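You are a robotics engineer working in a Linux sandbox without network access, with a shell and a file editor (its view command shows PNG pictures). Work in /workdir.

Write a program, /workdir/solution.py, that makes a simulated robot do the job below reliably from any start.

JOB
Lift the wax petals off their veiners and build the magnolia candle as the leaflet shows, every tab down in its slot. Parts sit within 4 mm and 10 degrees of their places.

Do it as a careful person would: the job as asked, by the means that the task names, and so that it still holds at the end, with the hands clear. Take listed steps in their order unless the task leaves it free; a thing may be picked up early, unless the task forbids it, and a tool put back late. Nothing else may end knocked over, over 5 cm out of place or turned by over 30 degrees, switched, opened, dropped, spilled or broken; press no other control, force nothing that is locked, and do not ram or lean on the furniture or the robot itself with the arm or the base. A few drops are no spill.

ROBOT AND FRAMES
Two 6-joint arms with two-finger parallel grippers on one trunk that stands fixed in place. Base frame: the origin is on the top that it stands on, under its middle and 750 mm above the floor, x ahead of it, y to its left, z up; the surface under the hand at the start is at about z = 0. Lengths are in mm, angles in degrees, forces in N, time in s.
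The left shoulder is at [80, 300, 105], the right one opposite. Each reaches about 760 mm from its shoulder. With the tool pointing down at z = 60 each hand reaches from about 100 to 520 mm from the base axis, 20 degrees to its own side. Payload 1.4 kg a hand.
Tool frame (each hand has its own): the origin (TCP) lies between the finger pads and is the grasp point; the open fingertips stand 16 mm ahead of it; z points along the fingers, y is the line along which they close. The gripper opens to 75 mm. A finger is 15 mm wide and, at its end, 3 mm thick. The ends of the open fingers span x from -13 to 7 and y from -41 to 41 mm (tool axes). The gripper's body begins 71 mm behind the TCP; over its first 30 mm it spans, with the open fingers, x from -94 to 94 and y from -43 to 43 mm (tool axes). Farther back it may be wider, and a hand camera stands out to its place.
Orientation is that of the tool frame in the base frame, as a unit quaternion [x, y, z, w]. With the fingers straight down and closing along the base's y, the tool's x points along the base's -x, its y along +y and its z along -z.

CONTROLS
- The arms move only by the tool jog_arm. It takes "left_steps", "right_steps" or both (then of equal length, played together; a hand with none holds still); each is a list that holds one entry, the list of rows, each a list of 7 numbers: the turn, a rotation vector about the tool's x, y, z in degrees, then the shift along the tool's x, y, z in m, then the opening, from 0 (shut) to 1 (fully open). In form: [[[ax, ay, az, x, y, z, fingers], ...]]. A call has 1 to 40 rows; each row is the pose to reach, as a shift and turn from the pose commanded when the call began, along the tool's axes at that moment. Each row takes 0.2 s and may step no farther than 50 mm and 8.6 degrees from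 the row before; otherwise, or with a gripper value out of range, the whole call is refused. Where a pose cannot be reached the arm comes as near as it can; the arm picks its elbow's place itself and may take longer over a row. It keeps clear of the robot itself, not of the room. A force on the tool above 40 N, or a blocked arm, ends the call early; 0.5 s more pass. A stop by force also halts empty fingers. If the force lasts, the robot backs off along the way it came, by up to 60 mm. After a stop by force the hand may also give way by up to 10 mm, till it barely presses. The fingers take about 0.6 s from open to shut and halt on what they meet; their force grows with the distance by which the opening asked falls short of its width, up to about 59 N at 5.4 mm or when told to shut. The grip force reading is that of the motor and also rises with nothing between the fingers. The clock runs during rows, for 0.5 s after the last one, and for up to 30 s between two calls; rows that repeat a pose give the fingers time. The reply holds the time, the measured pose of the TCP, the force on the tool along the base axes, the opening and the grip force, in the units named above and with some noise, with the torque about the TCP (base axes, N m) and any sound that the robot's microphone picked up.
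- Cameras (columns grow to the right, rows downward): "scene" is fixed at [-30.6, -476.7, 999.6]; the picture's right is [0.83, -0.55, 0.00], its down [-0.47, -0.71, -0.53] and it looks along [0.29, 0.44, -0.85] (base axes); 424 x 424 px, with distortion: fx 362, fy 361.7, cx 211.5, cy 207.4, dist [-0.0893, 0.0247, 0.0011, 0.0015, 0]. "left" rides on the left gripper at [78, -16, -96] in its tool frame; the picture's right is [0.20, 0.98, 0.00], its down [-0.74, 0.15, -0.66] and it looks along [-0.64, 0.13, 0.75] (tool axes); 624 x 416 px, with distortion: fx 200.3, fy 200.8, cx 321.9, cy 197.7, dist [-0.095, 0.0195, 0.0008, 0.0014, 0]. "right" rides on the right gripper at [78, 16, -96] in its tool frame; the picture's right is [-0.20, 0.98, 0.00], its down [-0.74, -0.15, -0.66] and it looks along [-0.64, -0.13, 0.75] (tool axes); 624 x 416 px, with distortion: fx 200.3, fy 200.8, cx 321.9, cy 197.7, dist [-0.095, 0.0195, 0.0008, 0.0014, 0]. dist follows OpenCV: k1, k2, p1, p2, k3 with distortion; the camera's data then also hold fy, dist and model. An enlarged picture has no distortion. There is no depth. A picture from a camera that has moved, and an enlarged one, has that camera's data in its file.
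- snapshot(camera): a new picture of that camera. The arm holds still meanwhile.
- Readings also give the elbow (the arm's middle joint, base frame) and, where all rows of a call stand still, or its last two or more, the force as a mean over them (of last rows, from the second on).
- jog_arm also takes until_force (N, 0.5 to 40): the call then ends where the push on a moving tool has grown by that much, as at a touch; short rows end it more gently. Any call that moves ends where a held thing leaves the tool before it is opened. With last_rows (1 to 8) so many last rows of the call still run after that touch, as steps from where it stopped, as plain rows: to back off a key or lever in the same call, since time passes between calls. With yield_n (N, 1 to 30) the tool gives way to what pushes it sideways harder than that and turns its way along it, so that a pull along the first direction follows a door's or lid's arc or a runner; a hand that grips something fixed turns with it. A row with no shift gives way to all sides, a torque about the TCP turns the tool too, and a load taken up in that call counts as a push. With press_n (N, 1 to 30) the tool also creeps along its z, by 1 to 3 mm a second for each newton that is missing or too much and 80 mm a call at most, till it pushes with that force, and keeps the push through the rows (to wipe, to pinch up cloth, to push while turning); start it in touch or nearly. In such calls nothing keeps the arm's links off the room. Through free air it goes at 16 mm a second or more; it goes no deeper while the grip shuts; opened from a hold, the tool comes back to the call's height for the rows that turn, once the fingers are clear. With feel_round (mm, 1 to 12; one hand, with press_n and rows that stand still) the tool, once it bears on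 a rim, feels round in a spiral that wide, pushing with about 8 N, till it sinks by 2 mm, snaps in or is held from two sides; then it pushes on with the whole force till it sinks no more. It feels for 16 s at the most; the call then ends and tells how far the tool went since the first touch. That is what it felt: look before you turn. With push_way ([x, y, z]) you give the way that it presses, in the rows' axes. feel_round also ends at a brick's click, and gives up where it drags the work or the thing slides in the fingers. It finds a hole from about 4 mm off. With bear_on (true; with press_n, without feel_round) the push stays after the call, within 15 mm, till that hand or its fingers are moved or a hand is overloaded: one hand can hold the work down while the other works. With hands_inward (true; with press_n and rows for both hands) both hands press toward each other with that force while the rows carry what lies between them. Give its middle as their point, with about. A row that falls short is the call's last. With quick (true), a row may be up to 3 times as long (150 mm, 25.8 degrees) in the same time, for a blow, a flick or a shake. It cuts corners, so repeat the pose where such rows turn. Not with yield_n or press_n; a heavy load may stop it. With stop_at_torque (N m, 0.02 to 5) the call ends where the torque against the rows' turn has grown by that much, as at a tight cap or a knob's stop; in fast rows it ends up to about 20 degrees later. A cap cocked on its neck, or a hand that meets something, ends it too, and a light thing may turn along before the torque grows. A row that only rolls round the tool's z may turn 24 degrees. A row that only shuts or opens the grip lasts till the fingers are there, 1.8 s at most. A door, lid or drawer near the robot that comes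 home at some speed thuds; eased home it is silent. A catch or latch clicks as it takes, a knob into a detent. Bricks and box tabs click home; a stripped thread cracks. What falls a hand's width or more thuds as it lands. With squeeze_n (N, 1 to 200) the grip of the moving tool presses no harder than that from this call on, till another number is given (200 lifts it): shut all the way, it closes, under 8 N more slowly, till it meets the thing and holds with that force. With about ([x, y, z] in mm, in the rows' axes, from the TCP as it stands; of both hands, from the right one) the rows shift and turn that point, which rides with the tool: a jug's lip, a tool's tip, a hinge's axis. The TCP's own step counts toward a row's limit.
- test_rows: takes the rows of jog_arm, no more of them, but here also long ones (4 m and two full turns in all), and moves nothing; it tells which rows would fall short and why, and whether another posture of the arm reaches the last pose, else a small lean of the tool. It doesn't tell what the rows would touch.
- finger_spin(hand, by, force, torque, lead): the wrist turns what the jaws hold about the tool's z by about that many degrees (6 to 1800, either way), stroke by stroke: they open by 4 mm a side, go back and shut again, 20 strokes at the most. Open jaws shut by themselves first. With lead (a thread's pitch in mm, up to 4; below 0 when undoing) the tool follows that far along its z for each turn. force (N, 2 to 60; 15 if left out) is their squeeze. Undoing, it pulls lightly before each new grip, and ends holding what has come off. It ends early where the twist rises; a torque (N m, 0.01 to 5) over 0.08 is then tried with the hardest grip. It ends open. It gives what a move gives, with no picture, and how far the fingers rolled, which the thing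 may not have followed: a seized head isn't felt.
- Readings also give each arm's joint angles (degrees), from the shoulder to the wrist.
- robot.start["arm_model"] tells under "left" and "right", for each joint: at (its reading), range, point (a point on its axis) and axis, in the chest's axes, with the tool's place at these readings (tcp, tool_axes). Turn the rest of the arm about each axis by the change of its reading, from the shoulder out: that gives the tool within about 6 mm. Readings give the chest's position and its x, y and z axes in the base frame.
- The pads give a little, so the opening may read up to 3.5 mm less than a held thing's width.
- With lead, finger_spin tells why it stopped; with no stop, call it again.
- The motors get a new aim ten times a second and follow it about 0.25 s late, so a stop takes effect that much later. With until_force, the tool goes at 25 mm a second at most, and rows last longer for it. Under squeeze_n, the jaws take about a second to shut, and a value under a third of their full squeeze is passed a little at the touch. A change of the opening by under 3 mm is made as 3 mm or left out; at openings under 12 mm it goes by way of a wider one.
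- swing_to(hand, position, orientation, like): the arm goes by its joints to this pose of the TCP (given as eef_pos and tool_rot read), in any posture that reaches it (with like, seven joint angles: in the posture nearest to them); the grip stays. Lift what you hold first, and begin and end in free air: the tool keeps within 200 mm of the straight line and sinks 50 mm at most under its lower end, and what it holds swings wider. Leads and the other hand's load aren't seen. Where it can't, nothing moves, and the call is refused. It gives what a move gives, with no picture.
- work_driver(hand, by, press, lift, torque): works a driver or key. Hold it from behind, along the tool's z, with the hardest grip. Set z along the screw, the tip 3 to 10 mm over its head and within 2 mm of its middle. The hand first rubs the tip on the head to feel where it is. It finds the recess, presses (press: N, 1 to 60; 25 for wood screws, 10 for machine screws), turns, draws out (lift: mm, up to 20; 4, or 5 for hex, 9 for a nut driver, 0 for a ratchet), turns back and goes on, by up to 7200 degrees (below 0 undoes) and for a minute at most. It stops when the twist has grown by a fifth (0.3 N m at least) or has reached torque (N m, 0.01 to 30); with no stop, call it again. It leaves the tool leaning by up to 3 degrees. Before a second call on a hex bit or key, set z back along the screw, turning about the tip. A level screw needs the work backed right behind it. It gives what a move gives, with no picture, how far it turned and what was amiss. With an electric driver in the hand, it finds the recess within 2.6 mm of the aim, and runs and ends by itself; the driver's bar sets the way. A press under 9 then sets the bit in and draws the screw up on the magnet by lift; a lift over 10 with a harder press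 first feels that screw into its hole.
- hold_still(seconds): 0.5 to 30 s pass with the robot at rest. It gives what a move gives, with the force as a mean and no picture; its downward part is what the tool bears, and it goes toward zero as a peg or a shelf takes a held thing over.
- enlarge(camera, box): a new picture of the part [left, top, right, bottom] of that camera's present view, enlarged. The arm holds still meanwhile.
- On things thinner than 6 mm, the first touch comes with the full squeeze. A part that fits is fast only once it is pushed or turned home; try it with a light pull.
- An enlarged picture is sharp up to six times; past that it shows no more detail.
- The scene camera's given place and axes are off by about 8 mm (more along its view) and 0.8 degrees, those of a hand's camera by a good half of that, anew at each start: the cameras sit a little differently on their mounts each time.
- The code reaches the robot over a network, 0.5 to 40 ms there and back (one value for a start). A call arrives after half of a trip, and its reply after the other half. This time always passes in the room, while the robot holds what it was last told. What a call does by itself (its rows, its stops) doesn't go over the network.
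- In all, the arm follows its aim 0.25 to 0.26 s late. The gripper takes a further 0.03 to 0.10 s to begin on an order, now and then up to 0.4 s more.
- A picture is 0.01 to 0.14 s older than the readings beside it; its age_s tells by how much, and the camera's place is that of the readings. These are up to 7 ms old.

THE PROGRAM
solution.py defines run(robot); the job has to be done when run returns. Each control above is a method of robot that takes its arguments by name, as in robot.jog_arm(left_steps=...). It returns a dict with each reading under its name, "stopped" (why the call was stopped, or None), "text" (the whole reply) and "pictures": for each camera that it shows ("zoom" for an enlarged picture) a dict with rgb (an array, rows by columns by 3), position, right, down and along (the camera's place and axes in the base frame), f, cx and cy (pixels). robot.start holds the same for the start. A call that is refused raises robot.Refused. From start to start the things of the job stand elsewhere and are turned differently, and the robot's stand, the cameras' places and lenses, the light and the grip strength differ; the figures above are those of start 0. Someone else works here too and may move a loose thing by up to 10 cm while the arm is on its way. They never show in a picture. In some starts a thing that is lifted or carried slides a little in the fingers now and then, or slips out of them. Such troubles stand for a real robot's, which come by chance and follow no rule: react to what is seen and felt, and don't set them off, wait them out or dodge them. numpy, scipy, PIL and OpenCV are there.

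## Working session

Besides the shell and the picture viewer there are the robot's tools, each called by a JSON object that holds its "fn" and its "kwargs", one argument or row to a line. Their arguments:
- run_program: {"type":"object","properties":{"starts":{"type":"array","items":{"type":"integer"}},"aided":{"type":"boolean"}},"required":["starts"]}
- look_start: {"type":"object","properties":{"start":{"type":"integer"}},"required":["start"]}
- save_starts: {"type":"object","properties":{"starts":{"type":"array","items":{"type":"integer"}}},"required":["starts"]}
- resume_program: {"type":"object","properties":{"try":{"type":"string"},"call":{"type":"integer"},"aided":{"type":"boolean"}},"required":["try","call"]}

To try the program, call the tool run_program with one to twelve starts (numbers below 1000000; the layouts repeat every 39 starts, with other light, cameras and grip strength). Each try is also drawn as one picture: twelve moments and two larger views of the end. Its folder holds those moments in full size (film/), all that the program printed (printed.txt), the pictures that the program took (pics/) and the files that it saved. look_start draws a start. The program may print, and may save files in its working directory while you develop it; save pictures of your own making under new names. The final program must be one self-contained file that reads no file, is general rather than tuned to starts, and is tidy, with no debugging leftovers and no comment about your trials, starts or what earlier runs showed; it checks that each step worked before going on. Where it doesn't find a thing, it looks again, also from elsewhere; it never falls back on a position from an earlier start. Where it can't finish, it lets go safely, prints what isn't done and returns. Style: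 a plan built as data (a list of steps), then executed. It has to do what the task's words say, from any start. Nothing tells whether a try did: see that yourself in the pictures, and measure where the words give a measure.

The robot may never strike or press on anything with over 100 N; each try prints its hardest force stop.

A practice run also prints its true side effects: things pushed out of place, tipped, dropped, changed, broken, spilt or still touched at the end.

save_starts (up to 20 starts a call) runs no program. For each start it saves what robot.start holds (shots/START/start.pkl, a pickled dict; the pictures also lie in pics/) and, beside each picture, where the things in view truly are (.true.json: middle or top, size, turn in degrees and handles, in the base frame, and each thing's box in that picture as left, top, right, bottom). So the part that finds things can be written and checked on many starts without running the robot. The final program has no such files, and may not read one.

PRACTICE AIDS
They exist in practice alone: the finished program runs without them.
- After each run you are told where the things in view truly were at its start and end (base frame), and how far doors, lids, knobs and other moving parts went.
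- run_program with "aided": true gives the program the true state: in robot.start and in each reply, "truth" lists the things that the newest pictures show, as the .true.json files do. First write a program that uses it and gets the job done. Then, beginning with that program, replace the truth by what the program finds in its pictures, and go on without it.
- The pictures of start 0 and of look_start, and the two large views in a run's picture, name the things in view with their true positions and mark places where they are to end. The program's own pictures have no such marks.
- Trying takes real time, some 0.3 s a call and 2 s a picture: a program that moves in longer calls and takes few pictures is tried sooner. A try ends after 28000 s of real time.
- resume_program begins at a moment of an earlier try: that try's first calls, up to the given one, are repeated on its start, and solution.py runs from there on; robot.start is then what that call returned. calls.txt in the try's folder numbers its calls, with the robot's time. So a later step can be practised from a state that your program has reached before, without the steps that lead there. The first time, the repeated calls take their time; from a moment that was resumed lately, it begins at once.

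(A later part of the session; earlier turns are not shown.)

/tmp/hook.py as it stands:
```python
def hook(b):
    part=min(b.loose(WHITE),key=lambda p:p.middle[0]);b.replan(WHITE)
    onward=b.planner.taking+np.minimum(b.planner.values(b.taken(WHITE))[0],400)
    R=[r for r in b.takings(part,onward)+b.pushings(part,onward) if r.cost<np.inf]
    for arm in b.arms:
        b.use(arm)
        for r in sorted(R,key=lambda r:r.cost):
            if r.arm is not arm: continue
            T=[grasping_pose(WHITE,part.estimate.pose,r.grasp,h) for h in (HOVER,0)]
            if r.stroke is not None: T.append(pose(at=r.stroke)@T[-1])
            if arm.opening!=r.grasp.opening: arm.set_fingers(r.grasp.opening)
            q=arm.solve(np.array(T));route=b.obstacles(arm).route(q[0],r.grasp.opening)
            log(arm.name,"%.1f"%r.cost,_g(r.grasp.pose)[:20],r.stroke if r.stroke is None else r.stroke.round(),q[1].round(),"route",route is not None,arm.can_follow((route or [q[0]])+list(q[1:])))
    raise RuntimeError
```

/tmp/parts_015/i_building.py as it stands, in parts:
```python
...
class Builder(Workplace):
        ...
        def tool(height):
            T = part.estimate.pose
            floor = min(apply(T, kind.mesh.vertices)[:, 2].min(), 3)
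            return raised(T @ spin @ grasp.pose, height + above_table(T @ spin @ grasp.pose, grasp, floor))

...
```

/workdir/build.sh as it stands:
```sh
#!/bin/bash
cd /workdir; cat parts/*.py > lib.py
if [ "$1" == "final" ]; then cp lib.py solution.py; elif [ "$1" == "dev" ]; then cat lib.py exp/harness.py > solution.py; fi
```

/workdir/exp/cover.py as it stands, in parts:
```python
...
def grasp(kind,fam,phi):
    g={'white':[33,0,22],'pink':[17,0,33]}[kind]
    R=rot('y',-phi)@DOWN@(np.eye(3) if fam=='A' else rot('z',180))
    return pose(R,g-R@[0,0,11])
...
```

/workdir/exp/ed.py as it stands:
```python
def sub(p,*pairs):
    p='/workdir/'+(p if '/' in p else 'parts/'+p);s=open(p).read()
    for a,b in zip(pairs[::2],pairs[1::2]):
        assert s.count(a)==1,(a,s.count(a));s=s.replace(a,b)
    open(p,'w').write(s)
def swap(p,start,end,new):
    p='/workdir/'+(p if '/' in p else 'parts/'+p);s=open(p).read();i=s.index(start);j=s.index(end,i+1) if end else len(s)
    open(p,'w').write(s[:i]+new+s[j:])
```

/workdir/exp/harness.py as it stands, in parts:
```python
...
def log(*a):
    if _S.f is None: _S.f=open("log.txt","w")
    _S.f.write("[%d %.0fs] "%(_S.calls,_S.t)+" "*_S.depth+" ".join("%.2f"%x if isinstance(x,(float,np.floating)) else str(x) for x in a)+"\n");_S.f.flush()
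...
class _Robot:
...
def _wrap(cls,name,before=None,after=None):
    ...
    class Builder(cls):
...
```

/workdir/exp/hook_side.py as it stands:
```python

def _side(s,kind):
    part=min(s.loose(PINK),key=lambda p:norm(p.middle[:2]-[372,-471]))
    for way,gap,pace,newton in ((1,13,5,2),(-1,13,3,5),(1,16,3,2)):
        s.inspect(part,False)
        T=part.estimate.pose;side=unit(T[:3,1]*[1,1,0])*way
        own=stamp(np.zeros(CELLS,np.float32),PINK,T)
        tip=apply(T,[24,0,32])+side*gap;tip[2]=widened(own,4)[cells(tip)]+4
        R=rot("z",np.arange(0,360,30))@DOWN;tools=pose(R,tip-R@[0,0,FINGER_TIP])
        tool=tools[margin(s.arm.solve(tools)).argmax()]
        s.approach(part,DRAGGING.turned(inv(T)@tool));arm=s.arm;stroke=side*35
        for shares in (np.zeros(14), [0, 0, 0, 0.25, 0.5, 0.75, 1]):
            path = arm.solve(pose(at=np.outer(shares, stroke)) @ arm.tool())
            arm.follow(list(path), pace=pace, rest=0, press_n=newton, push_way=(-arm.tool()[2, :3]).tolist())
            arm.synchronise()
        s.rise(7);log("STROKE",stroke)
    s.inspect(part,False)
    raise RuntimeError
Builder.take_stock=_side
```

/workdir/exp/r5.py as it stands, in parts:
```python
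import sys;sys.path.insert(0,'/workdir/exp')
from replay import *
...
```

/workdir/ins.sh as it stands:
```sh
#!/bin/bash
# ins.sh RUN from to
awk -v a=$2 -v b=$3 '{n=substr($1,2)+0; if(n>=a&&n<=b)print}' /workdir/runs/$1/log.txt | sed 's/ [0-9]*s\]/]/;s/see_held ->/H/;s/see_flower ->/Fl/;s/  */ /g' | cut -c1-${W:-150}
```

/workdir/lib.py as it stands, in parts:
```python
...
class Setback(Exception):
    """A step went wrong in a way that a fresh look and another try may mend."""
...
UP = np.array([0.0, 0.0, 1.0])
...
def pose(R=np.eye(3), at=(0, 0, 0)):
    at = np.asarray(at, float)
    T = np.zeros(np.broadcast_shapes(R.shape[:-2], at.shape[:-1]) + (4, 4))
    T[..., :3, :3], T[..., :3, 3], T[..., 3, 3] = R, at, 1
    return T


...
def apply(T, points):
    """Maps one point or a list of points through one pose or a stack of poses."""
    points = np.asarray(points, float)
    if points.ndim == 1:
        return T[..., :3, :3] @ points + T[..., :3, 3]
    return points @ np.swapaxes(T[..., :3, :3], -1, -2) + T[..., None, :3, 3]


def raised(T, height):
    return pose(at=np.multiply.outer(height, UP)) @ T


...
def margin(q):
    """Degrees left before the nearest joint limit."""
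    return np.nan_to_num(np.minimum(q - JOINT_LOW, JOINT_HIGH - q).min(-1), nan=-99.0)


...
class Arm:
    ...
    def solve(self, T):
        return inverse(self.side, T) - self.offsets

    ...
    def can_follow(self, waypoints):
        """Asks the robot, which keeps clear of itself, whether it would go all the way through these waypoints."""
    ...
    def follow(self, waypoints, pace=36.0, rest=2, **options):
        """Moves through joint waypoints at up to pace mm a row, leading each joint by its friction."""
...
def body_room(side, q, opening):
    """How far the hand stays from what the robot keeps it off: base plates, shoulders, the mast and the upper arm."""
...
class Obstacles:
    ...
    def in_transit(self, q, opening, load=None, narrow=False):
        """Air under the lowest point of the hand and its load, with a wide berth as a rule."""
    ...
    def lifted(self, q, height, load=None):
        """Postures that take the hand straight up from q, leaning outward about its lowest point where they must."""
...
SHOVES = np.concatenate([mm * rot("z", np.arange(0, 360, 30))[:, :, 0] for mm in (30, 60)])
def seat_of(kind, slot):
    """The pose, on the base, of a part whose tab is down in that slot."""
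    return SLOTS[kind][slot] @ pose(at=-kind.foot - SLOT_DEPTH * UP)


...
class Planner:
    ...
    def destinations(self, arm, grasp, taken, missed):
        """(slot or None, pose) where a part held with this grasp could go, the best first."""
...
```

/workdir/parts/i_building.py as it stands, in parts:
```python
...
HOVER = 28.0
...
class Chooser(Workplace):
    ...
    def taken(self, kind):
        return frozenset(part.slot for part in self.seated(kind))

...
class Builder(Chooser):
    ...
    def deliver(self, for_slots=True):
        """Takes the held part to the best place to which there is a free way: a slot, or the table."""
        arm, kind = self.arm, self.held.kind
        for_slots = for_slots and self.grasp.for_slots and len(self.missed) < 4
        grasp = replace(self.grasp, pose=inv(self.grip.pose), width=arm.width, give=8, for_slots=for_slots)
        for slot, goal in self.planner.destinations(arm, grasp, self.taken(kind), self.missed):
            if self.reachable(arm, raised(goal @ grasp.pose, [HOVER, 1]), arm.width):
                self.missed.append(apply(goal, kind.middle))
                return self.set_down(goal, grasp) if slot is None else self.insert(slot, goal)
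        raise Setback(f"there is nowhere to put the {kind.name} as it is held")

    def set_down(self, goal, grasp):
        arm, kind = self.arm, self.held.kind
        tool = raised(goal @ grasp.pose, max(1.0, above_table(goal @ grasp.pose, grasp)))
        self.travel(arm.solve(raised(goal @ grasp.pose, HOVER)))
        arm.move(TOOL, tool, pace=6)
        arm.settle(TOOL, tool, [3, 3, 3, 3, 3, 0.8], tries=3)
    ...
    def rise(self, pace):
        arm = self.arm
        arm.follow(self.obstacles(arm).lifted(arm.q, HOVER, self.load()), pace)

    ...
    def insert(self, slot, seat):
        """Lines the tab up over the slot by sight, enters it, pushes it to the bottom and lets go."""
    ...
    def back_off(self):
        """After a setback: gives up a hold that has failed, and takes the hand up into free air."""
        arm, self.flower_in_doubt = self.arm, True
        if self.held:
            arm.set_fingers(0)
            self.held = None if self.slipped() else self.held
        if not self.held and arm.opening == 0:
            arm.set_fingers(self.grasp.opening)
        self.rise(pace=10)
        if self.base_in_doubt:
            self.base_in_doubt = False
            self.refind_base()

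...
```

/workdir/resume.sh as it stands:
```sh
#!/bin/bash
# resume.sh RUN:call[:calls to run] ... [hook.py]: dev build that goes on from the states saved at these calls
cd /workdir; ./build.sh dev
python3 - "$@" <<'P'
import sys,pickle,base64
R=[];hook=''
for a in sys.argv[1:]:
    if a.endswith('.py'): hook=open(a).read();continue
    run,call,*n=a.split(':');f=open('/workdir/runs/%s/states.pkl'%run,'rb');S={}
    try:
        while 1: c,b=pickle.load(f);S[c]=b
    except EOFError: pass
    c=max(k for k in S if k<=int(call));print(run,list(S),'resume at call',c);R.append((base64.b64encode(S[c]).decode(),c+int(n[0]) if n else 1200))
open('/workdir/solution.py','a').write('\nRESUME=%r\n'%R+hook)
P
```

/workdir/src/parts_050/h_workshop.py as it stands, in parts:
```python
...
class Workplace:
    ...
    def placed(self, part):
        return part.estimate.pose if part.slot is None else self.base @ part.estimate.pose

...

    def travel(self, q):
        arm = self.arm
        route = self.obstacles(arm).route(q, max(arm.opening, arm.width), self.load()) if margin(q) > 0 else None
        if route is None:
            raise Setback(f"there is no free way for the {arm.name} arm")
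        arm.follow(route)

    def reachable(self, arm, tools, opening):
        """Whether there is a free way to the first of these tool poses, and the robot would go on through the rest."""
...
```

```bash
cd /workdir; cat parts/c_room.py
```

```text
# ---------------------------------------------------------------- room

# A finger's cross-sections in the tool frame: z, x of its back and front, y of its inner and outer face.
FINGER = np.array([[15.2, -4.75, 5.7, 0.15, 2.8], [13.7, -6.06, 6.75, 0.09, 3.0], [4, -14.9, 6.7, 0.07, 4.8],
                   [-3, -20.9, 6.7, 0.24, 6.06], [-10, -27.3, 6.5, 0.73, 7.35], [-20, -36.3, 6.7, 1.33, 10.8],
                   [-32, -47.2, 6.7, 2.06, 15.95], [-42, -71, 6.7, 2, 21], [-50, -92, 6.7, 2, 25],
                   [-68, -94, 6.7, 2, 27]])
CELL, CORNER, CELLS = 4.0, np.array([-160.0, -900.0]), (240, 450)
CELL_CENTRES = np.float32(CORNER + CELL * (grid(*map(np.arange, CELLS)) + 0.5)).reshape(*CELLS, 2)
LEVELS = (1.0, 9, 17, 24, 47, 60, 75, 100)      # what reaches over 24 may have a thin tip as high as a veiner's
TALL = 1000.0
ROBOT_BODY = (((60, 300), 45, 150), ((60, -300), 45, 150), ((0, 0), 42, 80), ((-60, 0), 55, TALL))


def finger_points(opening):
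    points = []
    for z, back, front, _, thickness in FINGER[:7]:
        across = np.linspace(back, front, int((front - back) / 10) + 2)
        outer = opening / 2 + thickness
        points += [grid(across, [-outer, outer], [z]), grid(across[[0, -1]], [-opening / 2, opening / 2], [z])]
    return np.concatenate(points)


def palm_points(side, opening):
    outer = opening / 2 + 26
    return np.concatenate([
        grid([-45, -20, 6], [-outer, outer], [-42]),
        grid([-59], [5 - outer, 22 - outer, outer - 22, outer - 5], [-37]),
        grid([-75], [-outer, 22 - outer, outer - 22, outer], [-43]),
        grid([-94], np.linspace(-outer, outer, 8), [-50, -72]),
        grid([-50, 10], np.linspace(-1, 1, 5) * max(outer, 43), [-70]),
        grid([-75, -15], [-25, 25], [-110, -150]),
        grid([84], [-16 * side - 12, -16 * side + 12], [-92]),
        grid([68, 101], [-16 * side - 12, -16 * side + 12], [-108]),
        grid([20, 45], [-10 * side], [-115])])


def arm_points(side, q):
    """Points round the elbow, the wrist and the wrist's motor."""
    elbow, wrist, _ = chain(side, q)
    R = rot("z", q[..., 0]) @ rot("y", q[..., 1:4].sum(-1) - 180)
    ring = grid([-35, 35], [-35, 35], [0])
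    return np.concatenate([elbow[..., None, :] + ring, wrist[..., None, :] + ring,
                           apply(pose(R, wrist), grid([100], [-28, 28], [-35, 70]))], -2)


def from_segment(points, a, b):
    along = np.subtract(b, a)
    share = np.clip(((points - a) * along).sum(-1) / (along ** 2).sum(-1), 0, 1)
    return norm(points - a - share[..., None] * along)


def body_room(side, q, opening):
    """How far the hand stays from what the robot keeps it off: base plates, shoulders, the mast and the upper arm."""
    elbow, _, T = chain(side, q)
    near = norm(abs(T[:, None, :2, 3]) - [[60, 300], [0, 0]]).min(-1) < 260
    points = apply(T[near], np.r_[finger_points(opening)[:16:3], palm_points(side, opening)])
    shoulder = [60, 300 * side, 105] + rot("z", q[near, :1]) @ [20, 0, 0]
    mirrored, room = np.where([0, 1, 0], abs(points), points), np.full(len(q), 60.0)
    room[near] = np.min([(abs(mirrored - [60, 300, 0]) - [38, 111, 60]).max(-1),
                         from_segment(mirrored, (60, 300, 0), (60, 300, 105)) - 56,
                         from_segment(points, (5, 0, 0), (5, 0, 67)) - 37,
                         from_segment(points, (5, 0, 67), (-154, 0, 500)) - 22,
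                         from_segment(points, shoulder, elbow[near, None]) - 40], (0, 2))
    return room


def cells(points):
    index = ((points[..., :2] - CORNER) * (1 / CELL)).astype(int)
    return np.clip(index[..., 0], 0, CELLS[0] - 1), np.clip(index[..., 1], 0, CELLS[1] - 1)


def disc(point, radius):
    x, y = CELL_CENTRES[:, :1, 0] - point[0], CELL_CENTRES[:1, :, 1] - point[1]
    return x ** 2 + y ** 2 < radius ** 2


def widened(heights, mm):
    size = 2 * round(mm / CELL) + 1
    return cv2.dilate(heights, cv2.getStructuringElement(cv2.MORPH_ELLIPSE, (size, size)))


def open_room(heights):
    """Distance from each cell to the nearest that isn't bare table."""
    return cv2.distanceTransform(np.uint8(heights == 0), cv2.DIST_L2, 5) * CELL


class Room:
    """Heights of what stands on the table: a place is free from where bare table shows through it."""

    def __init__(self):
        x, y = np.moveaxis(CELL_CENTRES, -1, 0)
        # Only the air between and above the hands' home places is taken as free unseen.
        self.unseen = np.where((abs(y) < 430) & (x < 560), np.maximum(95, 1.5 * (x - 440)), TALL).astype(np.float32)
        self.seen = np.full(CELLS, TALL, np.float32)

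    def carve(self, picture, bare):
        for level in LEVELS:
            index = np.nonzero(self.seen > level)
            points = np.c_[CELL_CENTRES[index], np.full(len(index[0]), level)]
            free = picture.lookup(bare, points) > 0
            self.seen[index[0][free], index[1][free]] = level if level > LEVELS[0] else 0

    def heights(self):
        heights = np.minimum(self.seen, self.unseen)
        for foot, radius, height in ROBOT_BODY:
            heights[disc(foot, radius)] = height
        return heights


class Obstacles:
    """A height map made ready for checking one arm's postures against it."""

    def __init__(self, arm, heights):
        self.arm, self.heights = arm, heights
        self.tight, self.medium, self.wide = (widened(heights, mm) for mm in (4, 8, 20))
        self.walls = np.where(disc((60, 300 * arm.side), 100), 0, self.medium)

    @staticmethod
    def above(heights, points):
        return (points[..., 2] - heights[cells(points)]).min(-1)

    def hand_room(self, q, opening, finger_map, palm_map):
        arm = self.arm
        T = arm.tool(q)
        palm = np.minimum(self.above(palm_map, apply(T, palm_points(arm.side, opening))),
                          self.above(self.walls, arm_points(arm.side, q + arm.offsets)) - 35)
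        return self.above(finger_map, apply(T, finger_points(opening))), palm

    def in_transit(self, q, opening, load=None, narrow=False):
        """Air under the lowest point of the hand and its load, with a wide berth as a rule."""
        heights = self.tight if narrow else self.wide
        air = np.minimum(*self.hand_room(q, opening, heights, heights))
        air[body_room(self.arm.side, q, opening) < (-3 if narrow else 10)] = -TALL
        if load is None:
            return air
        return np.minimum(air, self.above(heights, apply(self.arm.tool(q), load)))

    def lifted(self, q, height, load=None):
        """Postures that take the hand straight up from q, leaning outward about its lowest point where they must."""
        arm, path = self.arm, []
        T, leans = arm.tool(q), np.arange(0, 50, 1.5)
        points = apply(T, [[0, 0, FINGER[0, 0]]] if load is None else load)
        pivot = points[points[:, 2].argmin()]
        swung = pose(rot("z", q[0]) @ rot("y", -leans) @ rot("z", -q[0]), pivot) @ pose(at=-pivot) @ T
        for rise in np.linspace(0, height, int(height / 20) + 2)[1:] if height > 0 else []:
            options = arm.solve(raised(swung, rise))
            fits = margin(options) > min(2.0, margin(q))
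            if not fits.any():
                break
            path.append(options[fits.argmax()])
        return path

    def route(self, goal, opening, load=None):
        """Waypoints from the present posture to goal: up, across and down, as low as is safe; None if there are none."""
        arm = self.arm
        points = np.concatenate([finger_points(opening), palm_points(arm.side, opening)]
                                + ([] if load is None else [load]))
        lowest = [apply(arm.tool(q), points)[:, 2].min() for q in (arm.q, goal)]
        for narrow, folded, level in itertools.product((False, True), (False, True), (48, 70, 95, 120, 150, 190)):
            up, down = (self.lifted(q, level - low, load) for q, low in zip((arm.q, goal), lowest))
            across = [([arm.q] + up)[-1], ([goal] + down)[-1]]
            if folded:
                across[1:1] = [np.r_[q[0], -8, 75, 80, 0, q[5]] for q in across]
            path = np.concatenate([np.linspace(a, b, int(arm.steps(a, b, 12, 4)) + 2)
                                   for a, b in zip(across, across[1:])])
            air = self.in_transit(path, opening, load, narrow)
            leaving = narrow * min(8, (air > 12).argmax())
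            if air[leaving:].min() > 12:
                return up + across[1:-1] + down[::-1] + [goal]
        return None

    def viewpoints(self, target, distances, opening, load=None):
        """Safe postures that show the target clear of the hand, and the camera's place in each."""
        arm = self.arm
        yaw, lean, side = grid(np.arange(-180, 180, 20), np.arange(-10, 60, 12), np.arange(-48, 49, 12)).T
        bearing = np.degrees(np.arctan2(target[1] - 300 * arm.side, target[0] - 60))
        R = rot("z", bearing) @ rot("y", -lean) @ rot("x", side) @ DOWN @ rot("z", yaw)
        sights = unit(np.array([[0, -0.3, 1], [-0.4, -0.4, 1], [0.4, -0.4, 1], [0, -0.6, 1]]))
        spots = apply(arm.mount, np.concatenate([d * sights for d in distances]))
        q = arm.solve(pose(R[:, None], target - spots @ R.transpose(0, 2, 1)).reshape(-1, 4, 4))
        q = q[(margin(q) > 4) & (abs(q[:, 0]) < 110)]
        q = q[self.in_transit(q, opening, load) > 20]
        return q, (arm.tool(q) @ arm.mount)[:, :3, 3]
```

{"fn": "resume_program", "kwargs": {
  "try": "050_start64",
  "call": 523,
  "aided": true
}}

```text
start 64: the program ran to its end; ended at 909 s after 4 calls; force stops 0; side effects: none; picture: runs/051_start64/film.png
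truly, at the start (base frame, mm): large white petal middle [219.0, 108.0, 2.0], turned -133.0 degrees; large white petal middle [267.0, 254.0, 8.0], turned 130.0 degrees; large white petal middle [376.0, 419.0, 2.0], turned 157.0 degrees; large white petal middle [354.0, 121.0, 2.0], turned -171.0 degrees; large white petal middle [490.0, 319.0, 2.0], turned 154.0 degrees; small pink petal middle [317.0, -128.0, 2.0], turned -3.0 degrees; small pink petal middle [435.0, -72.0, 2.0], turned 2.0 degrees; small pink petal middle [116.0, -353.0, 2.0], turned 85.0 degrees; small pink petal middle [443.0, -231.0, 2.0], turned -34.0 degrees; small pink petal middle [363.0, -458.0, 2.0], turned 163.0 degrees; yellow candle heart middle [230.0, -466.0, 26.0], turned 47.0 degrees; large casting veiner middle [349.0, 280.0, 19.0], turned 0.0 degrees; peg block middle [345.0, -375.0, 8.0], turned -90.0 degrees; small casting veiner middle [217.0, -345.0, 22.0], turned 0.0 degrees; large casting veiner middle [322.0, 164.0, 19.0], turned -4.0 degrees; large casting veiner middle [224.0, 335.0, 19.0], turned 0.0 degrees
truly, at the end (base frame, mm): large white petal middle [335.0, -41.0, 39.0], turned -36.0 degrees; large white petal middle [266.0, 53.0, 39.0], turned 108.0 degrees; large white petal middle [266.0, -63.0, 39.0], turned -108.0 degrees; large white petal middle [223.0, -5.0, 39.0], turned 180.0 degrees; small pink petal middle [317.0, -128.0, 2.0], turned -3.0 degrees; small pink petal middle [321.0, -5.0, 52.0], turned 0.0 degrees; small pink petal middle [116.0, -353.0, 2.0], turned 85.0 degrees; small pink petal middle [443.0, -231.0, 2.0], turned -34.0 degrees; small pink petal middle [363.0, -458.0, 2.0], turned 163.0 degrees; peg block middle [345.0, -375.0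, 8.0], turned -90.0 degrees; small casting veiner middle [342.0, -290.0, 22.0], turned 0.0 degrees; large casting veiner middle [224.0, 335.0, 19.0], turned 0.0 degrees; small casting veiner middle [217.0, -345.0, 22.0], turned 0.0 degrees; large casting veiner middle [228.0, 259.0, 19.0], turned 4.0 degrees; small casting veiner middle [342.0, -205.0, 22.0], turned 0.0 degrees; small casting veiner middle [217.0, -260.0, 22.0], turned 0.0 degrees
    _S.step=step.name;return _co(b,step)
                             ~~~^^^^^^^^
  File "solution.py", line 2225, in carry_out
    step.action(builder, *step.arguments)
    ~~~~~~~~~~~^^^^^^^^^^^^^^^^^^^^^^^^^^
  File "solution.py", line 2140, in seat
    self.take_stock(kind)
    ~~~~~~~~~~~~~~~^^^^^^
  File "solution.py", line 2399, in _side
    s.inspect(part,False)
    ~~~~~~~~~^^^^^^^^^^^^
  File "solution.py", line 2282, in g
    if after: log(name,"->",*after(s,r,*a,**k))
                             ~~~~~^^^^^^^^^^^^
TypeError: <lambda>() takes 3 positional arguments but 4 were given
```

```bash
cd /workdir; sed -i 's/s.inspect(part,False)/s.inspect(part,twice=False)/' exp/hook_side.py; ./resume.sh 050_start64:523 exp/hook_side.py | tail -3; grep -n "inspect" exp/harness.py
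```

```text
050_start64 [116, 146, 149, 153, 218, 246, 276, 288, 311, 328, 347, 373, 385, 408, 464, 489, 523, 543, 578, 597, 629, 648, 679, 710, 749, 784, 812] resume at call 523
63:_wrap(Builder,"inspect",after=lambda s,r,p,**k:(s.arm.name,p.kind.name,p in s.parts,p.estimate.score,p.estimate.pose[:3,3],_att(p.estimate.pose),"low",apply(p.estimate.pose,p.kind.mesh.vertices)[:,2].min(),_truth(p.kind,p.estimate.pose)))
109:    st=dict(call=_S.calls,step=_S.step,arms=[{k:v for k,v in vars(a).items() if k not in("robot","lens")} for a in b.arms],lens=[dict(a.lens,rgb=None) for a in b.arms],seen=b.room.seen,parking=[b.parking[a] for a in b.arms],rest={k:_plain(getattr(b,k)) for k in("arm","base","parts","blanks","searches","inspections","failures","grasp")})
```

{"fn": "resume_program", "kwargs": {
  "try": "050_start64",
  "call": 523,
  "aided": true
}}

```text
start 64: the program ran to its end; ended at 991 s after 51 calls; force stops 0; side effects: none; picture: runs/052_start64/film.png
truly, at the start (base frame, mm): large white petal middle [219.0, 108.0, 2.0], turned -133.0 degrees; large white petal middle [267.0, 254.0, 8.0], turned 130.0 degrees; large white petal middle [376.0, 419.0, 2.0], turned 157.0 degrees; large white petal middle [354.0, 121.0, 2.0], turned -171.0 degrees; large white petal middle [490.0, 319.0, 2.0], turned 154.0 degrees; small pink petal middle [317.0, -128.0, 2.0], turned -3.0 degrees; small pink petal middle [435.0, -72.0, 2.0], turned 2.0 degrees; small pink petal middle [116.0, -353.0, 2.0], turned 85.0 degrees; small pink petal middle [443.0, -231.0, 2.0], turned -34.0 degrees; small pink petal middle [363.0, -458.0, 2.0], turned 163.0 degrees; yellow candle heart middle [230.0, -466.0, 26.0], turned 47.0 degrees; large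 casting veiner middle [349.0, 280.0, 19.0], turned 0.0 degrees; peg block middle [345.0, -375.0, 8.0], turned -90.0 degrees; small casting veiner middle [217.0, -345.0, 22.0], turned 0.0 degrees; large casting veiner middle [322.0, 164.0, 19.0], turned -4.0 degrees; large casting veiner middle [224.0, 335.0, 19.0], turned 0.0 degrees
truly, at the end (base frame, mm): large white petal middle [335.0, -41.0, 39.0], turned -36.0 degrees; large white petal middle [266.0, 53.0, 39.0], turned 108.0 degrees; large white petal middle [266.0, -63.0, 39.0], turned -108.0 degrees; large white petal middle [223.0, -5.0, 39.0], turned 180.0 degrees; small pink petal middle [317.0, -128.0, 2.0], turned -3.0 degrees; small pink petal middle [116.0, -353.0, 2.0], turned 85.0 degrees; small pink petal middle [443.0, -231.0, 2.0], turned -34.0 degrees; small pink petal middle [371.0, -460.0, 2.0], turned 154.0 degrees; peg block middle [345.0, -375.0, 8.0], turned -90.0 degrees; small casting veiner middle [342.0, -290.0, 22.0], turned 0.0 degrees; small casting veiner middle [217.0, -345.0, 22.0], turned 0.0 degrees; large casting veiner middle [224.0, 335.0, 19.0], turned 0.0 degrees; small casting veiner middle [342.0, -205.0, 22.0], turned 0.0 degrees; large casting veiner middle [228.0, 259.0, 19.0], turned 4.0 degrees; small casting veiner middle [217.0, -260.0, 22.0], turned 0.0 degrees; large casting veiner middle [350.0, 280.0, 19.0], turned 0.0 degrees
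ution.py", line 2379, in _resumed
    _run(robot)
    ~~~~^^^^^^^
  File "solution.py", line 2235, in run
    if carry_out(builder, step):
       ~~~~~~~~~^^^^^^^^^^^^^^^
  File "solution.py", line 2368, in carry_out
    _S.step=step.name;return _co(b,step)
                             ~~~^^^^^^^^
  File "solution.py", line 2225, in carry_out
    step.action(builder, *step.arguments)
    ~~~~~~~~~~~^^^^^^^^^^^^^^^^^^^^^^^^^^
  File "solution.py", line 2140, in seat
    self.take_stock(kind)
    ~~~~~~~~~~~~~~~^^^^^^
  File "solution.py", line 2405, in _side
    raise RuntimeError
RuntimeError
```

```bash
cd /workdir; W=200 ./ins.sh 052_start64 523 620 | cut -c1-200
```

```text
[527] inspect -> right pink petal True 0.90 [ 372.14 -469.75 7.37] yaw 163 tilt 58.0 roll 1.4 low -0.90 true [363.0, -458.0, 2.0] yaw 163.0 tilt 59
[531] measure -> 0.94 [ 371.48 -468.08 5.2 ] yaw 163 tilt 59.1 roll 0.4 low -2.82
[532] settle -> [ 0.34 0.08 -0.21 -0.51 -0.2 -0.75]
[533] measure -> 0.91 [ 371.77 -468.47 5.02] yaw 164 tilt 59.1 roll 0.4 low -2.98
[535] settle -> [0.23 0.03 0.01 0.2 0.29 0.36]
[540] STROKE [-10.05 -33.52 0. ]
[543] inspect -> right pink petal True 0.86 [ 379.18 -469.13 7.05] yaw 159 tilt 58.1 roll 1.5 low -1.20 true [370.0, -457.0, 2.0] yaw 159.0 tilt 59
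[546] measure -> 0.88 [ 378.37 -470. 5.57] yaw 159 tilt 58.9 roll 1.7 low -2.56
[547] settle -> [-0.06 -0.06 -0.23 -1.1 -0.24 -1.1 ]
[548] measure -> 0.93 [ 378.49 -471.03 5.27] yaw 159 tilt 59.2 roll 1.7 low -2.82
[552] settle -> [ 0.15 0.34 0.08 -1.14 -0.19 0.1 ]
[557] STROKE [12.49 32.69 -0. ]
[559] inspect -> right pink petal True 0.90 [ 381.09 -473.99 8.94] yaw 155 tilt 58.8 roll 2.1 low 0.76 true [371.0, -459.0, 2.0] yaw 155.0 tilt 59
[562] measure -> 0.83 [ 378.83 -473.16 5.46] yaw 155 tilt 59.0 roll 1.9 low -2.67
[563] settle -> [-0.08 0.38 0.06 -0.87 -0.12 -0.99]
[564] measure -> 0.95 [ 379.28 -473.2 5.23] yaw 155 tilt 59.2 roll 1.8 low -2.86
[567] settle -> [-0.56 0.36 -0.2 -0.57 -0.14 -0.5 ]
[572] STROKE [-14.63 -31.8 0. ]
[574] inspect -> right pink petal True 0.88 [ 381.29 -475.05 8.56] yaw 154 tilt 58.9 roll 2.0 low 0.40 true [371.0, -460.0, 2.0] yaw 154.0 tilt 59
[574] Traceback (most recent call last):
[574] END cpu 2 pics 10
```

```bash
cd /workdir; W=170 ./ins.sh 050_start64 784 900 | cut -c1-260 | head -70
```

```text
[784] take_stock pink petal cpu 199 pics 227
[784] review 10
[787] Fl 0.60 [ 0.94 0.57 0.23 -0.26 1.55 0.59]
[787] check_seated -> white 0 0.95 [0.39 1.29 2.47] ok | white 2 0.99 [0.33 0.99 0.96] ok | white 1 0.98 [0.14 0.27 0.33] ok | white 3 0.93 [0.23 0.5 0.41] ok | white 4 0
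[792] inspect -> right pink petal True 0.85 [ 90.18 -383.05 11.63] yaw 69 tilt 60.6 roll 1.2 low 3.14 true [114.0, -360.0, 2.0] yaw 68.0 tilt 59
[794] TEXT right hand would fall short: row 25, 36, 37, 38, 39, 40 (row 25: the arm would meet the robot's body; short by 3.0 mm and 4.0 degrees; another posture of the a
[795] TEXT right hand would fall short: row 36, 37, 38, 39, 40 (row 36: the arm would meet the robot's body; short by 11.0 mm and 0.0 degrees; another posture of the arm 
[796] TEXT right hand would fall short: row 36, 37, 38, 39, 40 (row 36: the arm would meet the robot's body; short by 12.0 mm and 1.0 degrees; another posture of the arm 
[797] TEXT right hand would fall short: row 26, 27, 37, 38, 39, 40 (row 26: the arm would meet the robot's body; short by 4.0 mm and 5.0 degrees; another posture of the a
[798] TEXT right hand would fall short: row 37, 38, 39, 40 (row 37: the arm would meet the robot's body; short by 12.0 mm and 0.0 degrees; another posture of the arm reac
[800] choose -> pink petal None [ 90.18 -383.05 11.63] right B phi 44 side 36 at [37.1 -6.65 57.09] PUSH [-18.5 -32.04 0. ] cost 28.3 left 1.3
[805] measure -> 0.88 [ 91.92 -382.59 10.29] yaw 69 tilt 60.6 roll 1.6 low 1.83
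[806] settle -> [-0.15 -0.05 0.06 0.36 -0.47 -0.08]
[807] measure -> 0.72 [ 92.41 -382.55 10.01] yaw 69 tilt 60.5 roll 1.6 low 1.62
[808] settle -> [ 0.2 0.02 0.07 0.81 0.31 -0.09]
[811] PRINT seat pink petal 5 of 5: something is in the right hand's way
[811] back_off 13.30
[812] take_stock pink petal cpu 208 pics 232
[812] review 10
[813] STOPPED jog_arm stopped in row 3 (right hand): the arm was blocked (arm near the robot's body); the commanded pose is now the measured one
[815] TEXT right hand out of reach, approached as far as the arm can: row 2 (row 2: the arm would meet the robot's body; short by 16.0 mm and 0.0 degrees)
[818] STOPPED jog_arm stopped in row 2 (right hand): the arm was blocked (arm near the robot's body); the commanded pose is now the measured one
[818] TEXT right hand out of reach, approached as far as the arm can: row 2 (row 2: the arm would meet the robot's body; short by 16.0 mm and 0.0 degrees)
[820] TEXT right hand out of reach, approached as far as the arm can: row 2 (row 2: the arm would meet the robot's body; short by 15.0 mm and 0.0 degrees)
[823] TEXT right hand out of reach, approached as far as the arm can: row 2 (row 2: the arm would meet the robot's body; short by 19.0 mm and 0.0 degrees)
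[825] STOPPED jog_arm stopped in row 2 (right hand): the arm was blocked (arm near the robot's body); the commanded pose is now the measured one
[825] TEXT right hand out of reach, approached as far as the arm can: row 2 (row 2: the arm would meet the robot's body; short by 14.0 mm and 0.0 degrees)
[826] PRINT seat pink petal 5 of 5: no camera can be brought over that place
[826] back_off 75.00
[827] TEXT right hand out of reach, approached as far as the arm can: row 2 (row 2: the arm would meet the robot's body; short by 6.0 mm and 0.0 degrees)
[828] PRINT seat pink petal 5 of 5: the right arm stopped short: None
[828] back_off 75.00
[829] STOPPED jog_arm stopped in row 2 (right hand): the arm was blocked (arm near the robot's body); the commanded pose is now the measured one
[829] TEXT right hand out of reach, approached as far as the arm can: row 2 (row 2: the arm would meet the robot's body; short by 6.0 mm and 0.0 degrees)
[830] PRINT seat pink petal 5 of 5: the right arm stopped short: stopped in row 2 (right hand): the arm was blocked (arm near the robot's body); the commanded pose is now
[830] back_off 75.00
[831] TEXT right hand out of reach, approached as far as the arm can: row 2 (row 2: the arm would meet the robot's body; short by 6.0 mm and 0.0 degrees)
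[832] PRINT seat pink petal 5 of 5: the right arm stopped short: None
[832] back_off 75.00
[833] TEXT right hand out of reach, approached as far as the arm can: row 2 (row 2: the arm would meet the robot's body; short by 6.0 mm and 0.0 degrees)
[834] PRINT seat pink petal 5 of 5: the right arm stopped short: None
[834] back_off 75.00
[835] STOPPED jog_arm stopped in row 2 (right hand): the arm was blocked (arm near the robot's body); the commanded pose is now the measured one
[835] TEXT right hand out of reach, approached as far as the arm can: row 2 (row 2: the arm would meet the robot's body; short by 6.0 mm and 0.0 degrees)
[836] PRINT seat pink petal 5 of 5: the right arm stopped short: stopped in row 2 (right hand): the arm was blocked (arm near the robot's body); the commanded pose is now
[836] back_off 75.00
[837] STOPPED jog_arm stopped in row 2 (right hand): the arm was blocked (arm near the robot's body); the commanded pose is now the measured one
[837] TEXT right hand out of reach, approached as far as the arm can: row 2 (row 2: the arm would meet the robot's body; short by 5.0 mm and 0.0 degrees)
[838] PRINT seat pink petal 5 of 5: the right arm stopped short: stopped in row 2 (right hand): the arm was blocked (arm near the robot's body); the commanded pose is now
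[838] back_off 75.00
[839] TEXT right hand out of reach, approached as far as the arm can: row 2 (row 2: the arm would meet the robot's body; short by 7.0 mm and 0.0 degrees)
[840] PRINT seat pink petal 5 of 5: the right arm stopped short: None
[840] back_off 75.00
[841] TEXT right hand out of reach, approached as far as the arm can: row 2 (row 2: the arm would meet the robot's body; short by 6.0 mm and 0.0 degrees)
[842] PRINT seat pink petal 5 of 5: the right arm stopped short: None
[842] back_off 75.00
[843] STOPPED jog_arm stopped in row 2 (right hand): the arm was blocked (arm near the robot's body); the commanded pose is now the measured one
[843] TEXT right hand out of reach, approached as far as the arm can: row 2 (row 2: the arm would meet the robot's body; short by 5.0 mm and 0.0 degrees)
[844] PRINT seat pink petal 5 of 5: the right arm stopped short: stopped in row 2 (right hand): the arm was blocked (arm near the robot's body); the commanded pose is now
[844] back_off 75.00
[845] TEXT right hand out of reach, approached as far as the arm can: row 2 (row 2: the arm would meet the robot's body; short by 6.0 mm and 0.0 degrees)
[846] PRINT seat pink petal 5 of 5: the right arm stopped short: None
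[846] back_off 75.00
[847] TEXT right hand out of reach, approached as far as the arm can: row 2 (row 2: the arm would meet the robot's body; short by 6.0 mm and 0.0 degrees)
[848] PRINT seat pink petal 5 of 5: the right arm stopped short: None
[848] back_off 75.00
[849] STOPPED jog_arm stopped in row 2 (right hand): the arm was blocked (arm near the robot's body); the commanded pose is now the measured one
[849] TEXT right hand out of reach, approached as far as the arm can: row 2 (row 2: the arm would meet the robot's body; short by 6.0 mm and 0.0 degrees)
[850] PRINT back off: the right arm stopped short: stopped in row 2 (right hand): the arm was blocked (arm near the robot's body); the commanded pose is now the measured 
[850] back_off 75.00
```

```bash
cd /workdir; cat > /tmp/e1.py <<'EOF'
import sys
sys.path.insert(0,'/workdir/exp')
from ed import *
sub('h_workshop.py','''    def travel(self, q):
        arm = self.arm
        route =''','''    def edge_away(self):
        """Where the robot's own body bars the way up, takes the hand aside until it doesn't."""
        arm = self.arm
        if body_room(arm.side, arm.q[None], arm.width)[0] > 30:
            return
        obstacles, load = self.obstacles(arm), self.load()
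        q = arm.solve(pose(at=SHOVES + 12 * UP) @ arm.tool())
        q = q[margin(q) > 2]
        appeal = body_room(arm.side, q, arm.width) + 3 * obstacles.in_transit(q, arm.width, load, True).clip(-30, 5)
        for aside in [[]] + [[posture] for posture in q[np.argsort(-appeal)]]:
            if arm.can_follow(aside + obstacles.lifted((aside + [arm.q])[0], 90, load)):
                return arm.follow(aside, pace=7) if aside else None

    def travel(self, q):
        arm = self.arm
        self.edge_away()
        route =''')
sub('i_building.py','''        self.rise(pace=10)
        if self.base_in_doubt''','''        self.edge_away()
        self.rise(pace=10)
        if self.base_in_doubt''')
sub('i_building.py','''        for slot, goal in self.planner.destinations(arm, grasp, self.taken(kind), self.missed):
            if self.reachable(arm, raised(goal @ grasp.pose, [HOVER, 1]), arm.width):
                self.missed.append(apply(goal, kind.middle))
                return self.set_down(goal, grasp) if slot is None else self.insert(slot, goal)
        raise Setback(f"there is nowhere to put the {kind.name} as it is held")
''','''        for slot, goal in self.planner.destinations(arm, grasp, self.taken(kind), self.missed):
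            if self.reachable(arm, raised(goal @ grasp.pose, [HOVER, 1]), arm.width):
                self.missed.append(apply(goal, kind.middle))
                return self.set_down(goal, grasp) if slot is None else self.insert(slot, goal)
        slot, origin = self.held.slot, self.placed(self.held)
        self.failures += [(apply(origin, kind.middle), arm, origin @ self.grasp.pose)] * 3
        if slot is None:
            self.set_down(origin, grasp)
        else:
            self.insert(slot, self.planner.base @ seat_of(kind, slot))
''')
sub('i_building.py','''        """Takes the held part to the best place to which there is a free way: a slot, or the table."""''',
'''        """Takes the held part to the best slot or resting place to which there is a free way, or else back."""''')
EOF
python3 /tmp/e1.py; cat exp/harness.py | sed -n 1,140p
```

```text
# ================================================================ practice harness
import time, pickle, traceback, builtins
np.set_printoptions(precision=2, suppress=True, linewidth=200)
LIMIT=1700
RESUME=None
class _S: f=None; calls=0; t=0; n=0; last=None; b=None; depth=0; truth=None; pics=0; shots=[]; keep=[]
def log(*a):
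    if _S.f is None: _S.f=open("log.txt","w")
    _S.f.write("[%d %.0fs] "%(_S.calls,_S.t)+" "*_S.depth+" ".join("%.2f"%x if isinstance(x,(float,np.floating)) else str(x) for x in a)+"\n");_S.f.flush()
def print(*a): log("PRINT",*a); builtins.print(*a)
class _Robot:
    def __init__(s,r): s.r=r;s.start=r.start;s.Refused=r.Refused
    def __getattr__(s,name):
        def call(**k):
            _S.calls+=1
            if _S.calls>LIMIT: raise RuntimeError('call limit')
            r=getattr(s.r,name)(**k);_S.pics+=name in("snapshot","enlarge")
            if "time_s" in r: _S.t=r["time_s"];_S.last=r
            if r.get("truth"): _S.truth=r["truth"]
            if r.get("stopped"): log("STOPPED",name,r["stopped"])
            for line in r.get("text","").split("\n"):
                if any(w in line for w in("sound","thud","click","crack","short by","heard")): log("TEXT",line[:200])
            return r
        return call
def _att(T): return "yaw %.0f tilt %.1f roll %.1f"%(np.degrees(np.arctan2(-T[0,1],T[1,1])),np.degrees(np.arctan2(-T[2,0],T[2,2])),np.degrees(np.arcsin(np.clip(T[2,1],-1,1))))
def _g(G): return "%s phi %.0f side %.0f at %s"%("B" if G[0,0]>0 else "A",np.degrees(np.arctan2(G[0,2],-G[2,2])),np.degrees(np.arcsin(G[1,2])),apply(G,[0,0,FINGER_TIP]))
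def _truth(kind,T):
    ts=[t for t in _S.truth or [] if kind.name in t["name"]]
    if not ts: return ""
    t=min(ts,key=lambda t:norm(np.array(t["centre"])-T[:3,3]));return "true %s yaw %s tilt %s"%(t["centre"],t["yaw"],t["tilt"])
def _wrap(cls,name,before=None,after=None):
    f=getattr(cls,name)
    def g(s,*a,**k):
        if before: log(name,*before(s,*a,**k))
        _S.depth+=1
        try: r=f(s,*a,**k)
        finally: _S.depth-=1
        if after: log(name,"->",*after(s,r,*a,**k))
        return r
    setattr(cls,name,g)
_track=track
def track(picture,body,prior,cover,*a,**k):
    fit=_track(picture,body,prior,cover,*a,**k)
    if getattr(picture,"fits",None) is None: picture.call=_S.calls;picture.fits={};_flush();_S.shots.append(picture)
    key=body[0][0]
    if key not in picture.fits or fit.score>picture.fits[key][0].score or key in(WHITE.crown,PINK.crown): picture.fits[key]=(fit,body,cover,prior)
    return fit
def _flush():
    if _S.f is None: return _S.shots.clear()
    for p in _S.shots:
        rec=dict(q=p.q,offsets=p.arm.offsets,mount=p.arm.mount,way=p.way,command=p.command,arm=p.arm.name,camera=p.camera,tool=p.arm.tool(p.q),width=p.width,focal=p.focal,centre=p.centre,balance=p.arm.balance,jpg=cv2.imencode(".jpg",p.rgb[:,:,::-1],[1,97,cv2.IMWRITE_JPEG_SAMPLING_FACTOR,cv2.IMWRITE_JPEG_SAMPLING_FACTOR_444])[1],call=p.call,fits=[])
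        for fit,body,cover,prior in p.fits.values():
            names=[("base" if m is BASE else next((k.name+(" crown" if m is k.crown else "") for k in SLOTS if m in(k.mesh,k.crown)),"fingers"),P) for m,P in body]
            rec["fits"].append(dict(body=names,pose=fit.pose,score=fit.score,prior=(prior.pose,prior.cov),uv=np.float32(p.project(apply(fit.pose,visible_outline(p,body,fit.pose,cover)[0])))))
        with open("shots.pkl","ab") as f: pickle.dump(rec,f)
    _S.shots.clear()
def _force(s): return np.array(_S.last[s.arm.name+"_wrist_force"])
_wrap(Builder,"sight_base",after=lambda s,r,e:(s.arm.name,r,s.arm.q.round(),s.base[:2,3] if r else "",heading(s.base) if r else "",s.arm.offsets))
_wrap(Builder,"scan",before=lambda s,t,*a,**k:(t,))
_wrap(Builder,"identify",after=lambda s,r,k,p:(p,)+((s.parts[-1].kind.name,s.parts[-1].estimate.score,s.parts[-1].estimate.pose[:3,3],_att(s.parts[-1].estimate.pose)) if r else ("no",)))
_wrap(Builder,"inspect",after=lambda s,r,p,**k:(s.arm.name,p.kind.name,p in s.parts,p.estimate.score,p.estimate.pose[:3,3],_att(p.estimate.pose),"low",apply(p.estimate.pose,p.kind.mesh.vertices)[:,2].min(),_truth(p.kind,p.estimate.pose)))
_wrap(Builder,"choose",after=lambda s,r,k,ps:(k.name,r.part.slot,r.part.estimate.pose[:3,3],r.arm.name,_g(r.grasp.pose),"" if r.grasp.for_slots else "TAB" if r.stroke is None else "PUSH %s"%r.stroke,"cost %.1f left %.1f"%(s.rating(r),s.planner.to_finish[s.taken(k)])))
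_wrap(Builder,"refind_base",before=lambda s:(s.base[:2,3],heading(s.base)),after=lambda s,r:(s.base[:2,3],heading(s.base)))
_wrap(Builder,"measure",after=lambda s,r,p,*a:(p.estimate.score,p.estimate.pose[:3,3],_att(p.estimate.pose),"low",apply(p.estimate.pose,p.kind.mesh.vertices)[:,2].min()))
_wrap(Builder,"close_on",before=lambda s,p,g,T:(s.arm.q.round(),_g(inv(T)@s.arm.tool()),"F",_force(s)))
_wrap(Builder,"see_held",after=lambda s,r,*a:(s.grip.score,"w",s.arm.width,_g(inv(s.grip.pose)),*((lambda T:("foot",apply(T,s.held.kind.foot),_att(T)))(inv(_S.flower.pose@SLOTS[s.held.kind][_S.slot])@s.arm.tool()@s.grip.pose) if _S.slot is not None else ()),"F",_force(s)))
def _fl(s,r,*a): _S.flower=s.flower;return (s.flower.score,to_twist(inv(s.base)@s.flower.pose)*np.r_[[57.3]*3,1,1,1])
_wrap(Builder,"see_flower",after=_fl)
def _ins(s,slot,seat): _S.slot=slot;return (slot,s.held.kind.name,s.arm.name,_g(inv(s.grip.pose)))
_wrap(Builder,"enter",after=lambda s,r,o:(r,o))
_wrap(Builder,"review",before=lambda s,ps:(len(ps),))
_S.slot=None
_wrap(Builder,"insert",before=_ins)
def _fe(s,k): _S.slot=None;_save(s);return (k.name,"cpu %.0f pics %d"%(time.process_time(),_S.pics))
_wrap(Builder,"take_stock",before=_fe)
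_wrap(Builder,"set_down",before=lambda s,goal,g:(goal[:3,3],_att(goal)))
_sw=seating_error
def seating_error(k,s,T):
    e=_sw(k,s,T)
    if e[1]>1e-6: _S.err[k,s]=np.array(e)
    return e
_S.err={}
_wrap(Builder,"check_seated",after=lambda s,r,ps:[x for p in ps for x in(p.kind.name[:5],p.slot,p.estimate.score,_S.err.get((p.kind,p.slot)),"BAD" if p in r else "ok",_truth(p.kind,s.placed(p)) if len(ps)==1 else "|")])
_wrap(Builder,"back_off",before=lambda s:(s.arm.width,))
_wrap(Arm,"settle",after=lambda s,r,f,g,*a,**k:(s.miss(f,g),))
_S.way={}
_rd=Arm.read
def _read(s,r):
    q=getattr(s,"q",None);_rd(s,r)
    if q is not None:
        w=_S.way.setdefault(s.name,np.zeros(6));w[:]=np.clip(w+s.q-q,-.5,.5)
Arm.read=_read
_pi=Picture.__init__
def _pinit(s,arm,data):
    _pi(s,arm,data)
    s.way=_S.way.get(arm.name,np.zeros(6)).copy();s.command=arm.command
Picture.__init__=_pinit
import io,copy,zlib,base64
_IDS={id(k):("kind",i) for i,k in enumerate(SLOTS)};_IDS.update({id(g):("grasp",i,j) for i,k in enumerate(SLOTS) for j,g in enumerate(GRASPS[k])})
def _plain(x):
    if id(x) in _IDS: return ("ID",_IDS[id(x)])
    if isinstance(x,Arm): return ("ARM",x.name)
    if isinstance(x,(Part,Estimate,Grasp)): return ("OBJ",type(x).__name__,{k:_plain(v) for k,v in vars(x).items()})
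    if isinstance(x,(list,tuple)): return ("SEQ",type(x).__name__,[_plain(v) for v in x])
    return ("RAW",x)
def _save(b):
    st=dict(call=_S.calls,step=_S.step,arms=[{k:v for k,v in vars(a).items() if k not in("robot","lens")} for a in b.arms],lens=[dict(a.lens,rgb=None) for a in b.arms],seen=b.room.seen,parking=[b.parking[a] for a in b.arms],rest={k:_plain(getattr(b,k)) for k in("arm","base","parts","blanks","searches","inspections","failures","grasp")})
    with open("states.pkl","ab") as f: pickle.dump((_S.calls,zlib.compress(pickle.dumps(st))),f)
def _load(robot,blob):
    st=pickle.loads(zlib.decompress(base64.b64decode(blob)));b=Builder.__new__(Builder);b.arms=[]
    for d,l in zip(st["arms"],st["lens"]):
        a=Arm.__new__(Arm);vars(a).update(d);a.robot=robot;a.in_step=True;a.lens=dict(l,rgb=np.zeros((416,624,3),np.uint8));b.arms.append(a)
    def real(x):
        if x[0]=="ID": k=list(SLOTS)[x[1][1]];return k if x[1][0]=="kind" else GRASPS[k][min(x[1][2],len(GRASPS[k])-1)]
        if x[0]=="ARM": return next(a for a in b.arms if a.name==x[1])
        if x[0]=="OBJ": c=globals()[x[1]];o=c.__new__(c);vars(o).update({k:real(v) for k,v in x[2].items()});return o
        if x[0]=="SEQ": return getattr(builtins,x[1])(real(v) for v in x[2])
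        return x[1]
    ini=Arm.__init__;arms=b.arms;Arm.__init__=lambda s,*a:None;Builder.__init__(b,robot);Arm.__init__=ini;b.arms=arms
    vars(b).update({k:real(v) for k,v in st["rest"].items()});b.failures=[f for f in b.failures if not isinstance(f[2],Grasp)];b.room.seen=st["seen"];b.parking=dict(zip(b.arms,st["parking"]));_S.calls=st["call"]
    return b,st["step"]
_co=carry_out
def carry_out(b,step):
    _S.step=step.name;return _co(b,step)
def _resumed(robot):
    global Builder,LIMIT
    def off(e):
        b=_load(robot,e[0])[0];q=[a.q for a in b.arms]
        for a in b.arms: a.read(robot.start)
        return sum(abs(a.q-p).sum() for a,p in zip(b.arms,q))
    blob,LIMIT=min(RESUME,key=off)
    b,name=_load(robot,blob);del PLAN[:[s.name for s in PLAN].index(name)];b.arm.read(robot.hold_still(seconds=.5));_S.b=b;hook(b);cls=Builder
    class Builder(cls):
        def __new__(c,*a): return b
    _run(robot)
def hook(b): pass
_run=run
def run(robot):
```

```bash
cd /workdir; cat > /tmp/e1.py <<'EOF'
import sys
sys.path.insert(0,'/workdir/exp')
from ed import *
swap('h_workshop.py','''        for aside in [[]] + [[posture]''','''    def travel(self, q):''','''        for stop in [arm.q, *q[np.argsort(-appeal)]]:
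            if arm.can_follow([stop] + obstacles.lifted(stop, 90, load)):
                return None if stop is arm.q else arm.follow([stop], pace=7)

''')
sub('exp/harness.py','''_wrap(Builder,"back_off",''','''_ea=Builder.edge_away
def _edge(s):
    q=s.arm.q;_ea(s)
    if s.arm.q is not q: log("EDGE",s.arm.tool()[:3,3]-s.arm.tool(q)[:3,3])
Builder.edge_away=_edge
_wrap(Builder,"back_off",''')
EOF
python3 /tmp/e1.py; sed -n 70,95p parts/h_workshop.py; ./resume.sh 050_start64:812:160 | tail -1
```

```text
            heights[disc(point, radius)] = TALL
        return Obstacles(arm, heights)

    def edge_away(self):
        """Where the robot's own body bars the way up, takes the hand aside until it doesn't."""
        arm = self.arm
        if body_room(arm.side, arm.q[None], arm.width)[0] > 30:
            return
        obstacles, load = self.obstacles(arm), self.load()
        q = arm.solve(pose(at=SHOVES + 12 * UP) @ arm.tool())
        q = q[margin(q) > 2]
        appeal = body_room(arm.side, q, arm.width) + 3 * obstacles.in_transit(q, arm.width, load, True).clip(-30, 5)
        for stop in [arm.q, *q[np.argsort(-appeal)]]:
            if arm.can_follow([stop] + obstacles.lifted(stop, 90, load)):
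                return None if stop is arm.q else arm.follow([stop], pace=7)

    def travel(self, q):
        arm = self.arm
        self.edge_away()
        route = self.obstacles(arm).route(q, max(arm.opening, arm.width), self.load()) if margin(q) > 0 else None
        if route is None:
            raise Setback(f"there is no free way for the {arm.name} arm")
        arm.follow(route)

    def reachable(self, arm, tools, opening):
        """Whether there is a free way to the first of these tool poses, and the robot would go on through the rest."""
050_start64 [116, 146, 149, 153, 218, 246, 276, 288, 311, 328, 347, 373, 385, 408, 464, 489, 523, 543, 578, 597, 629, 648, 679, 710, 749, 784, 812] resume at call 812
```

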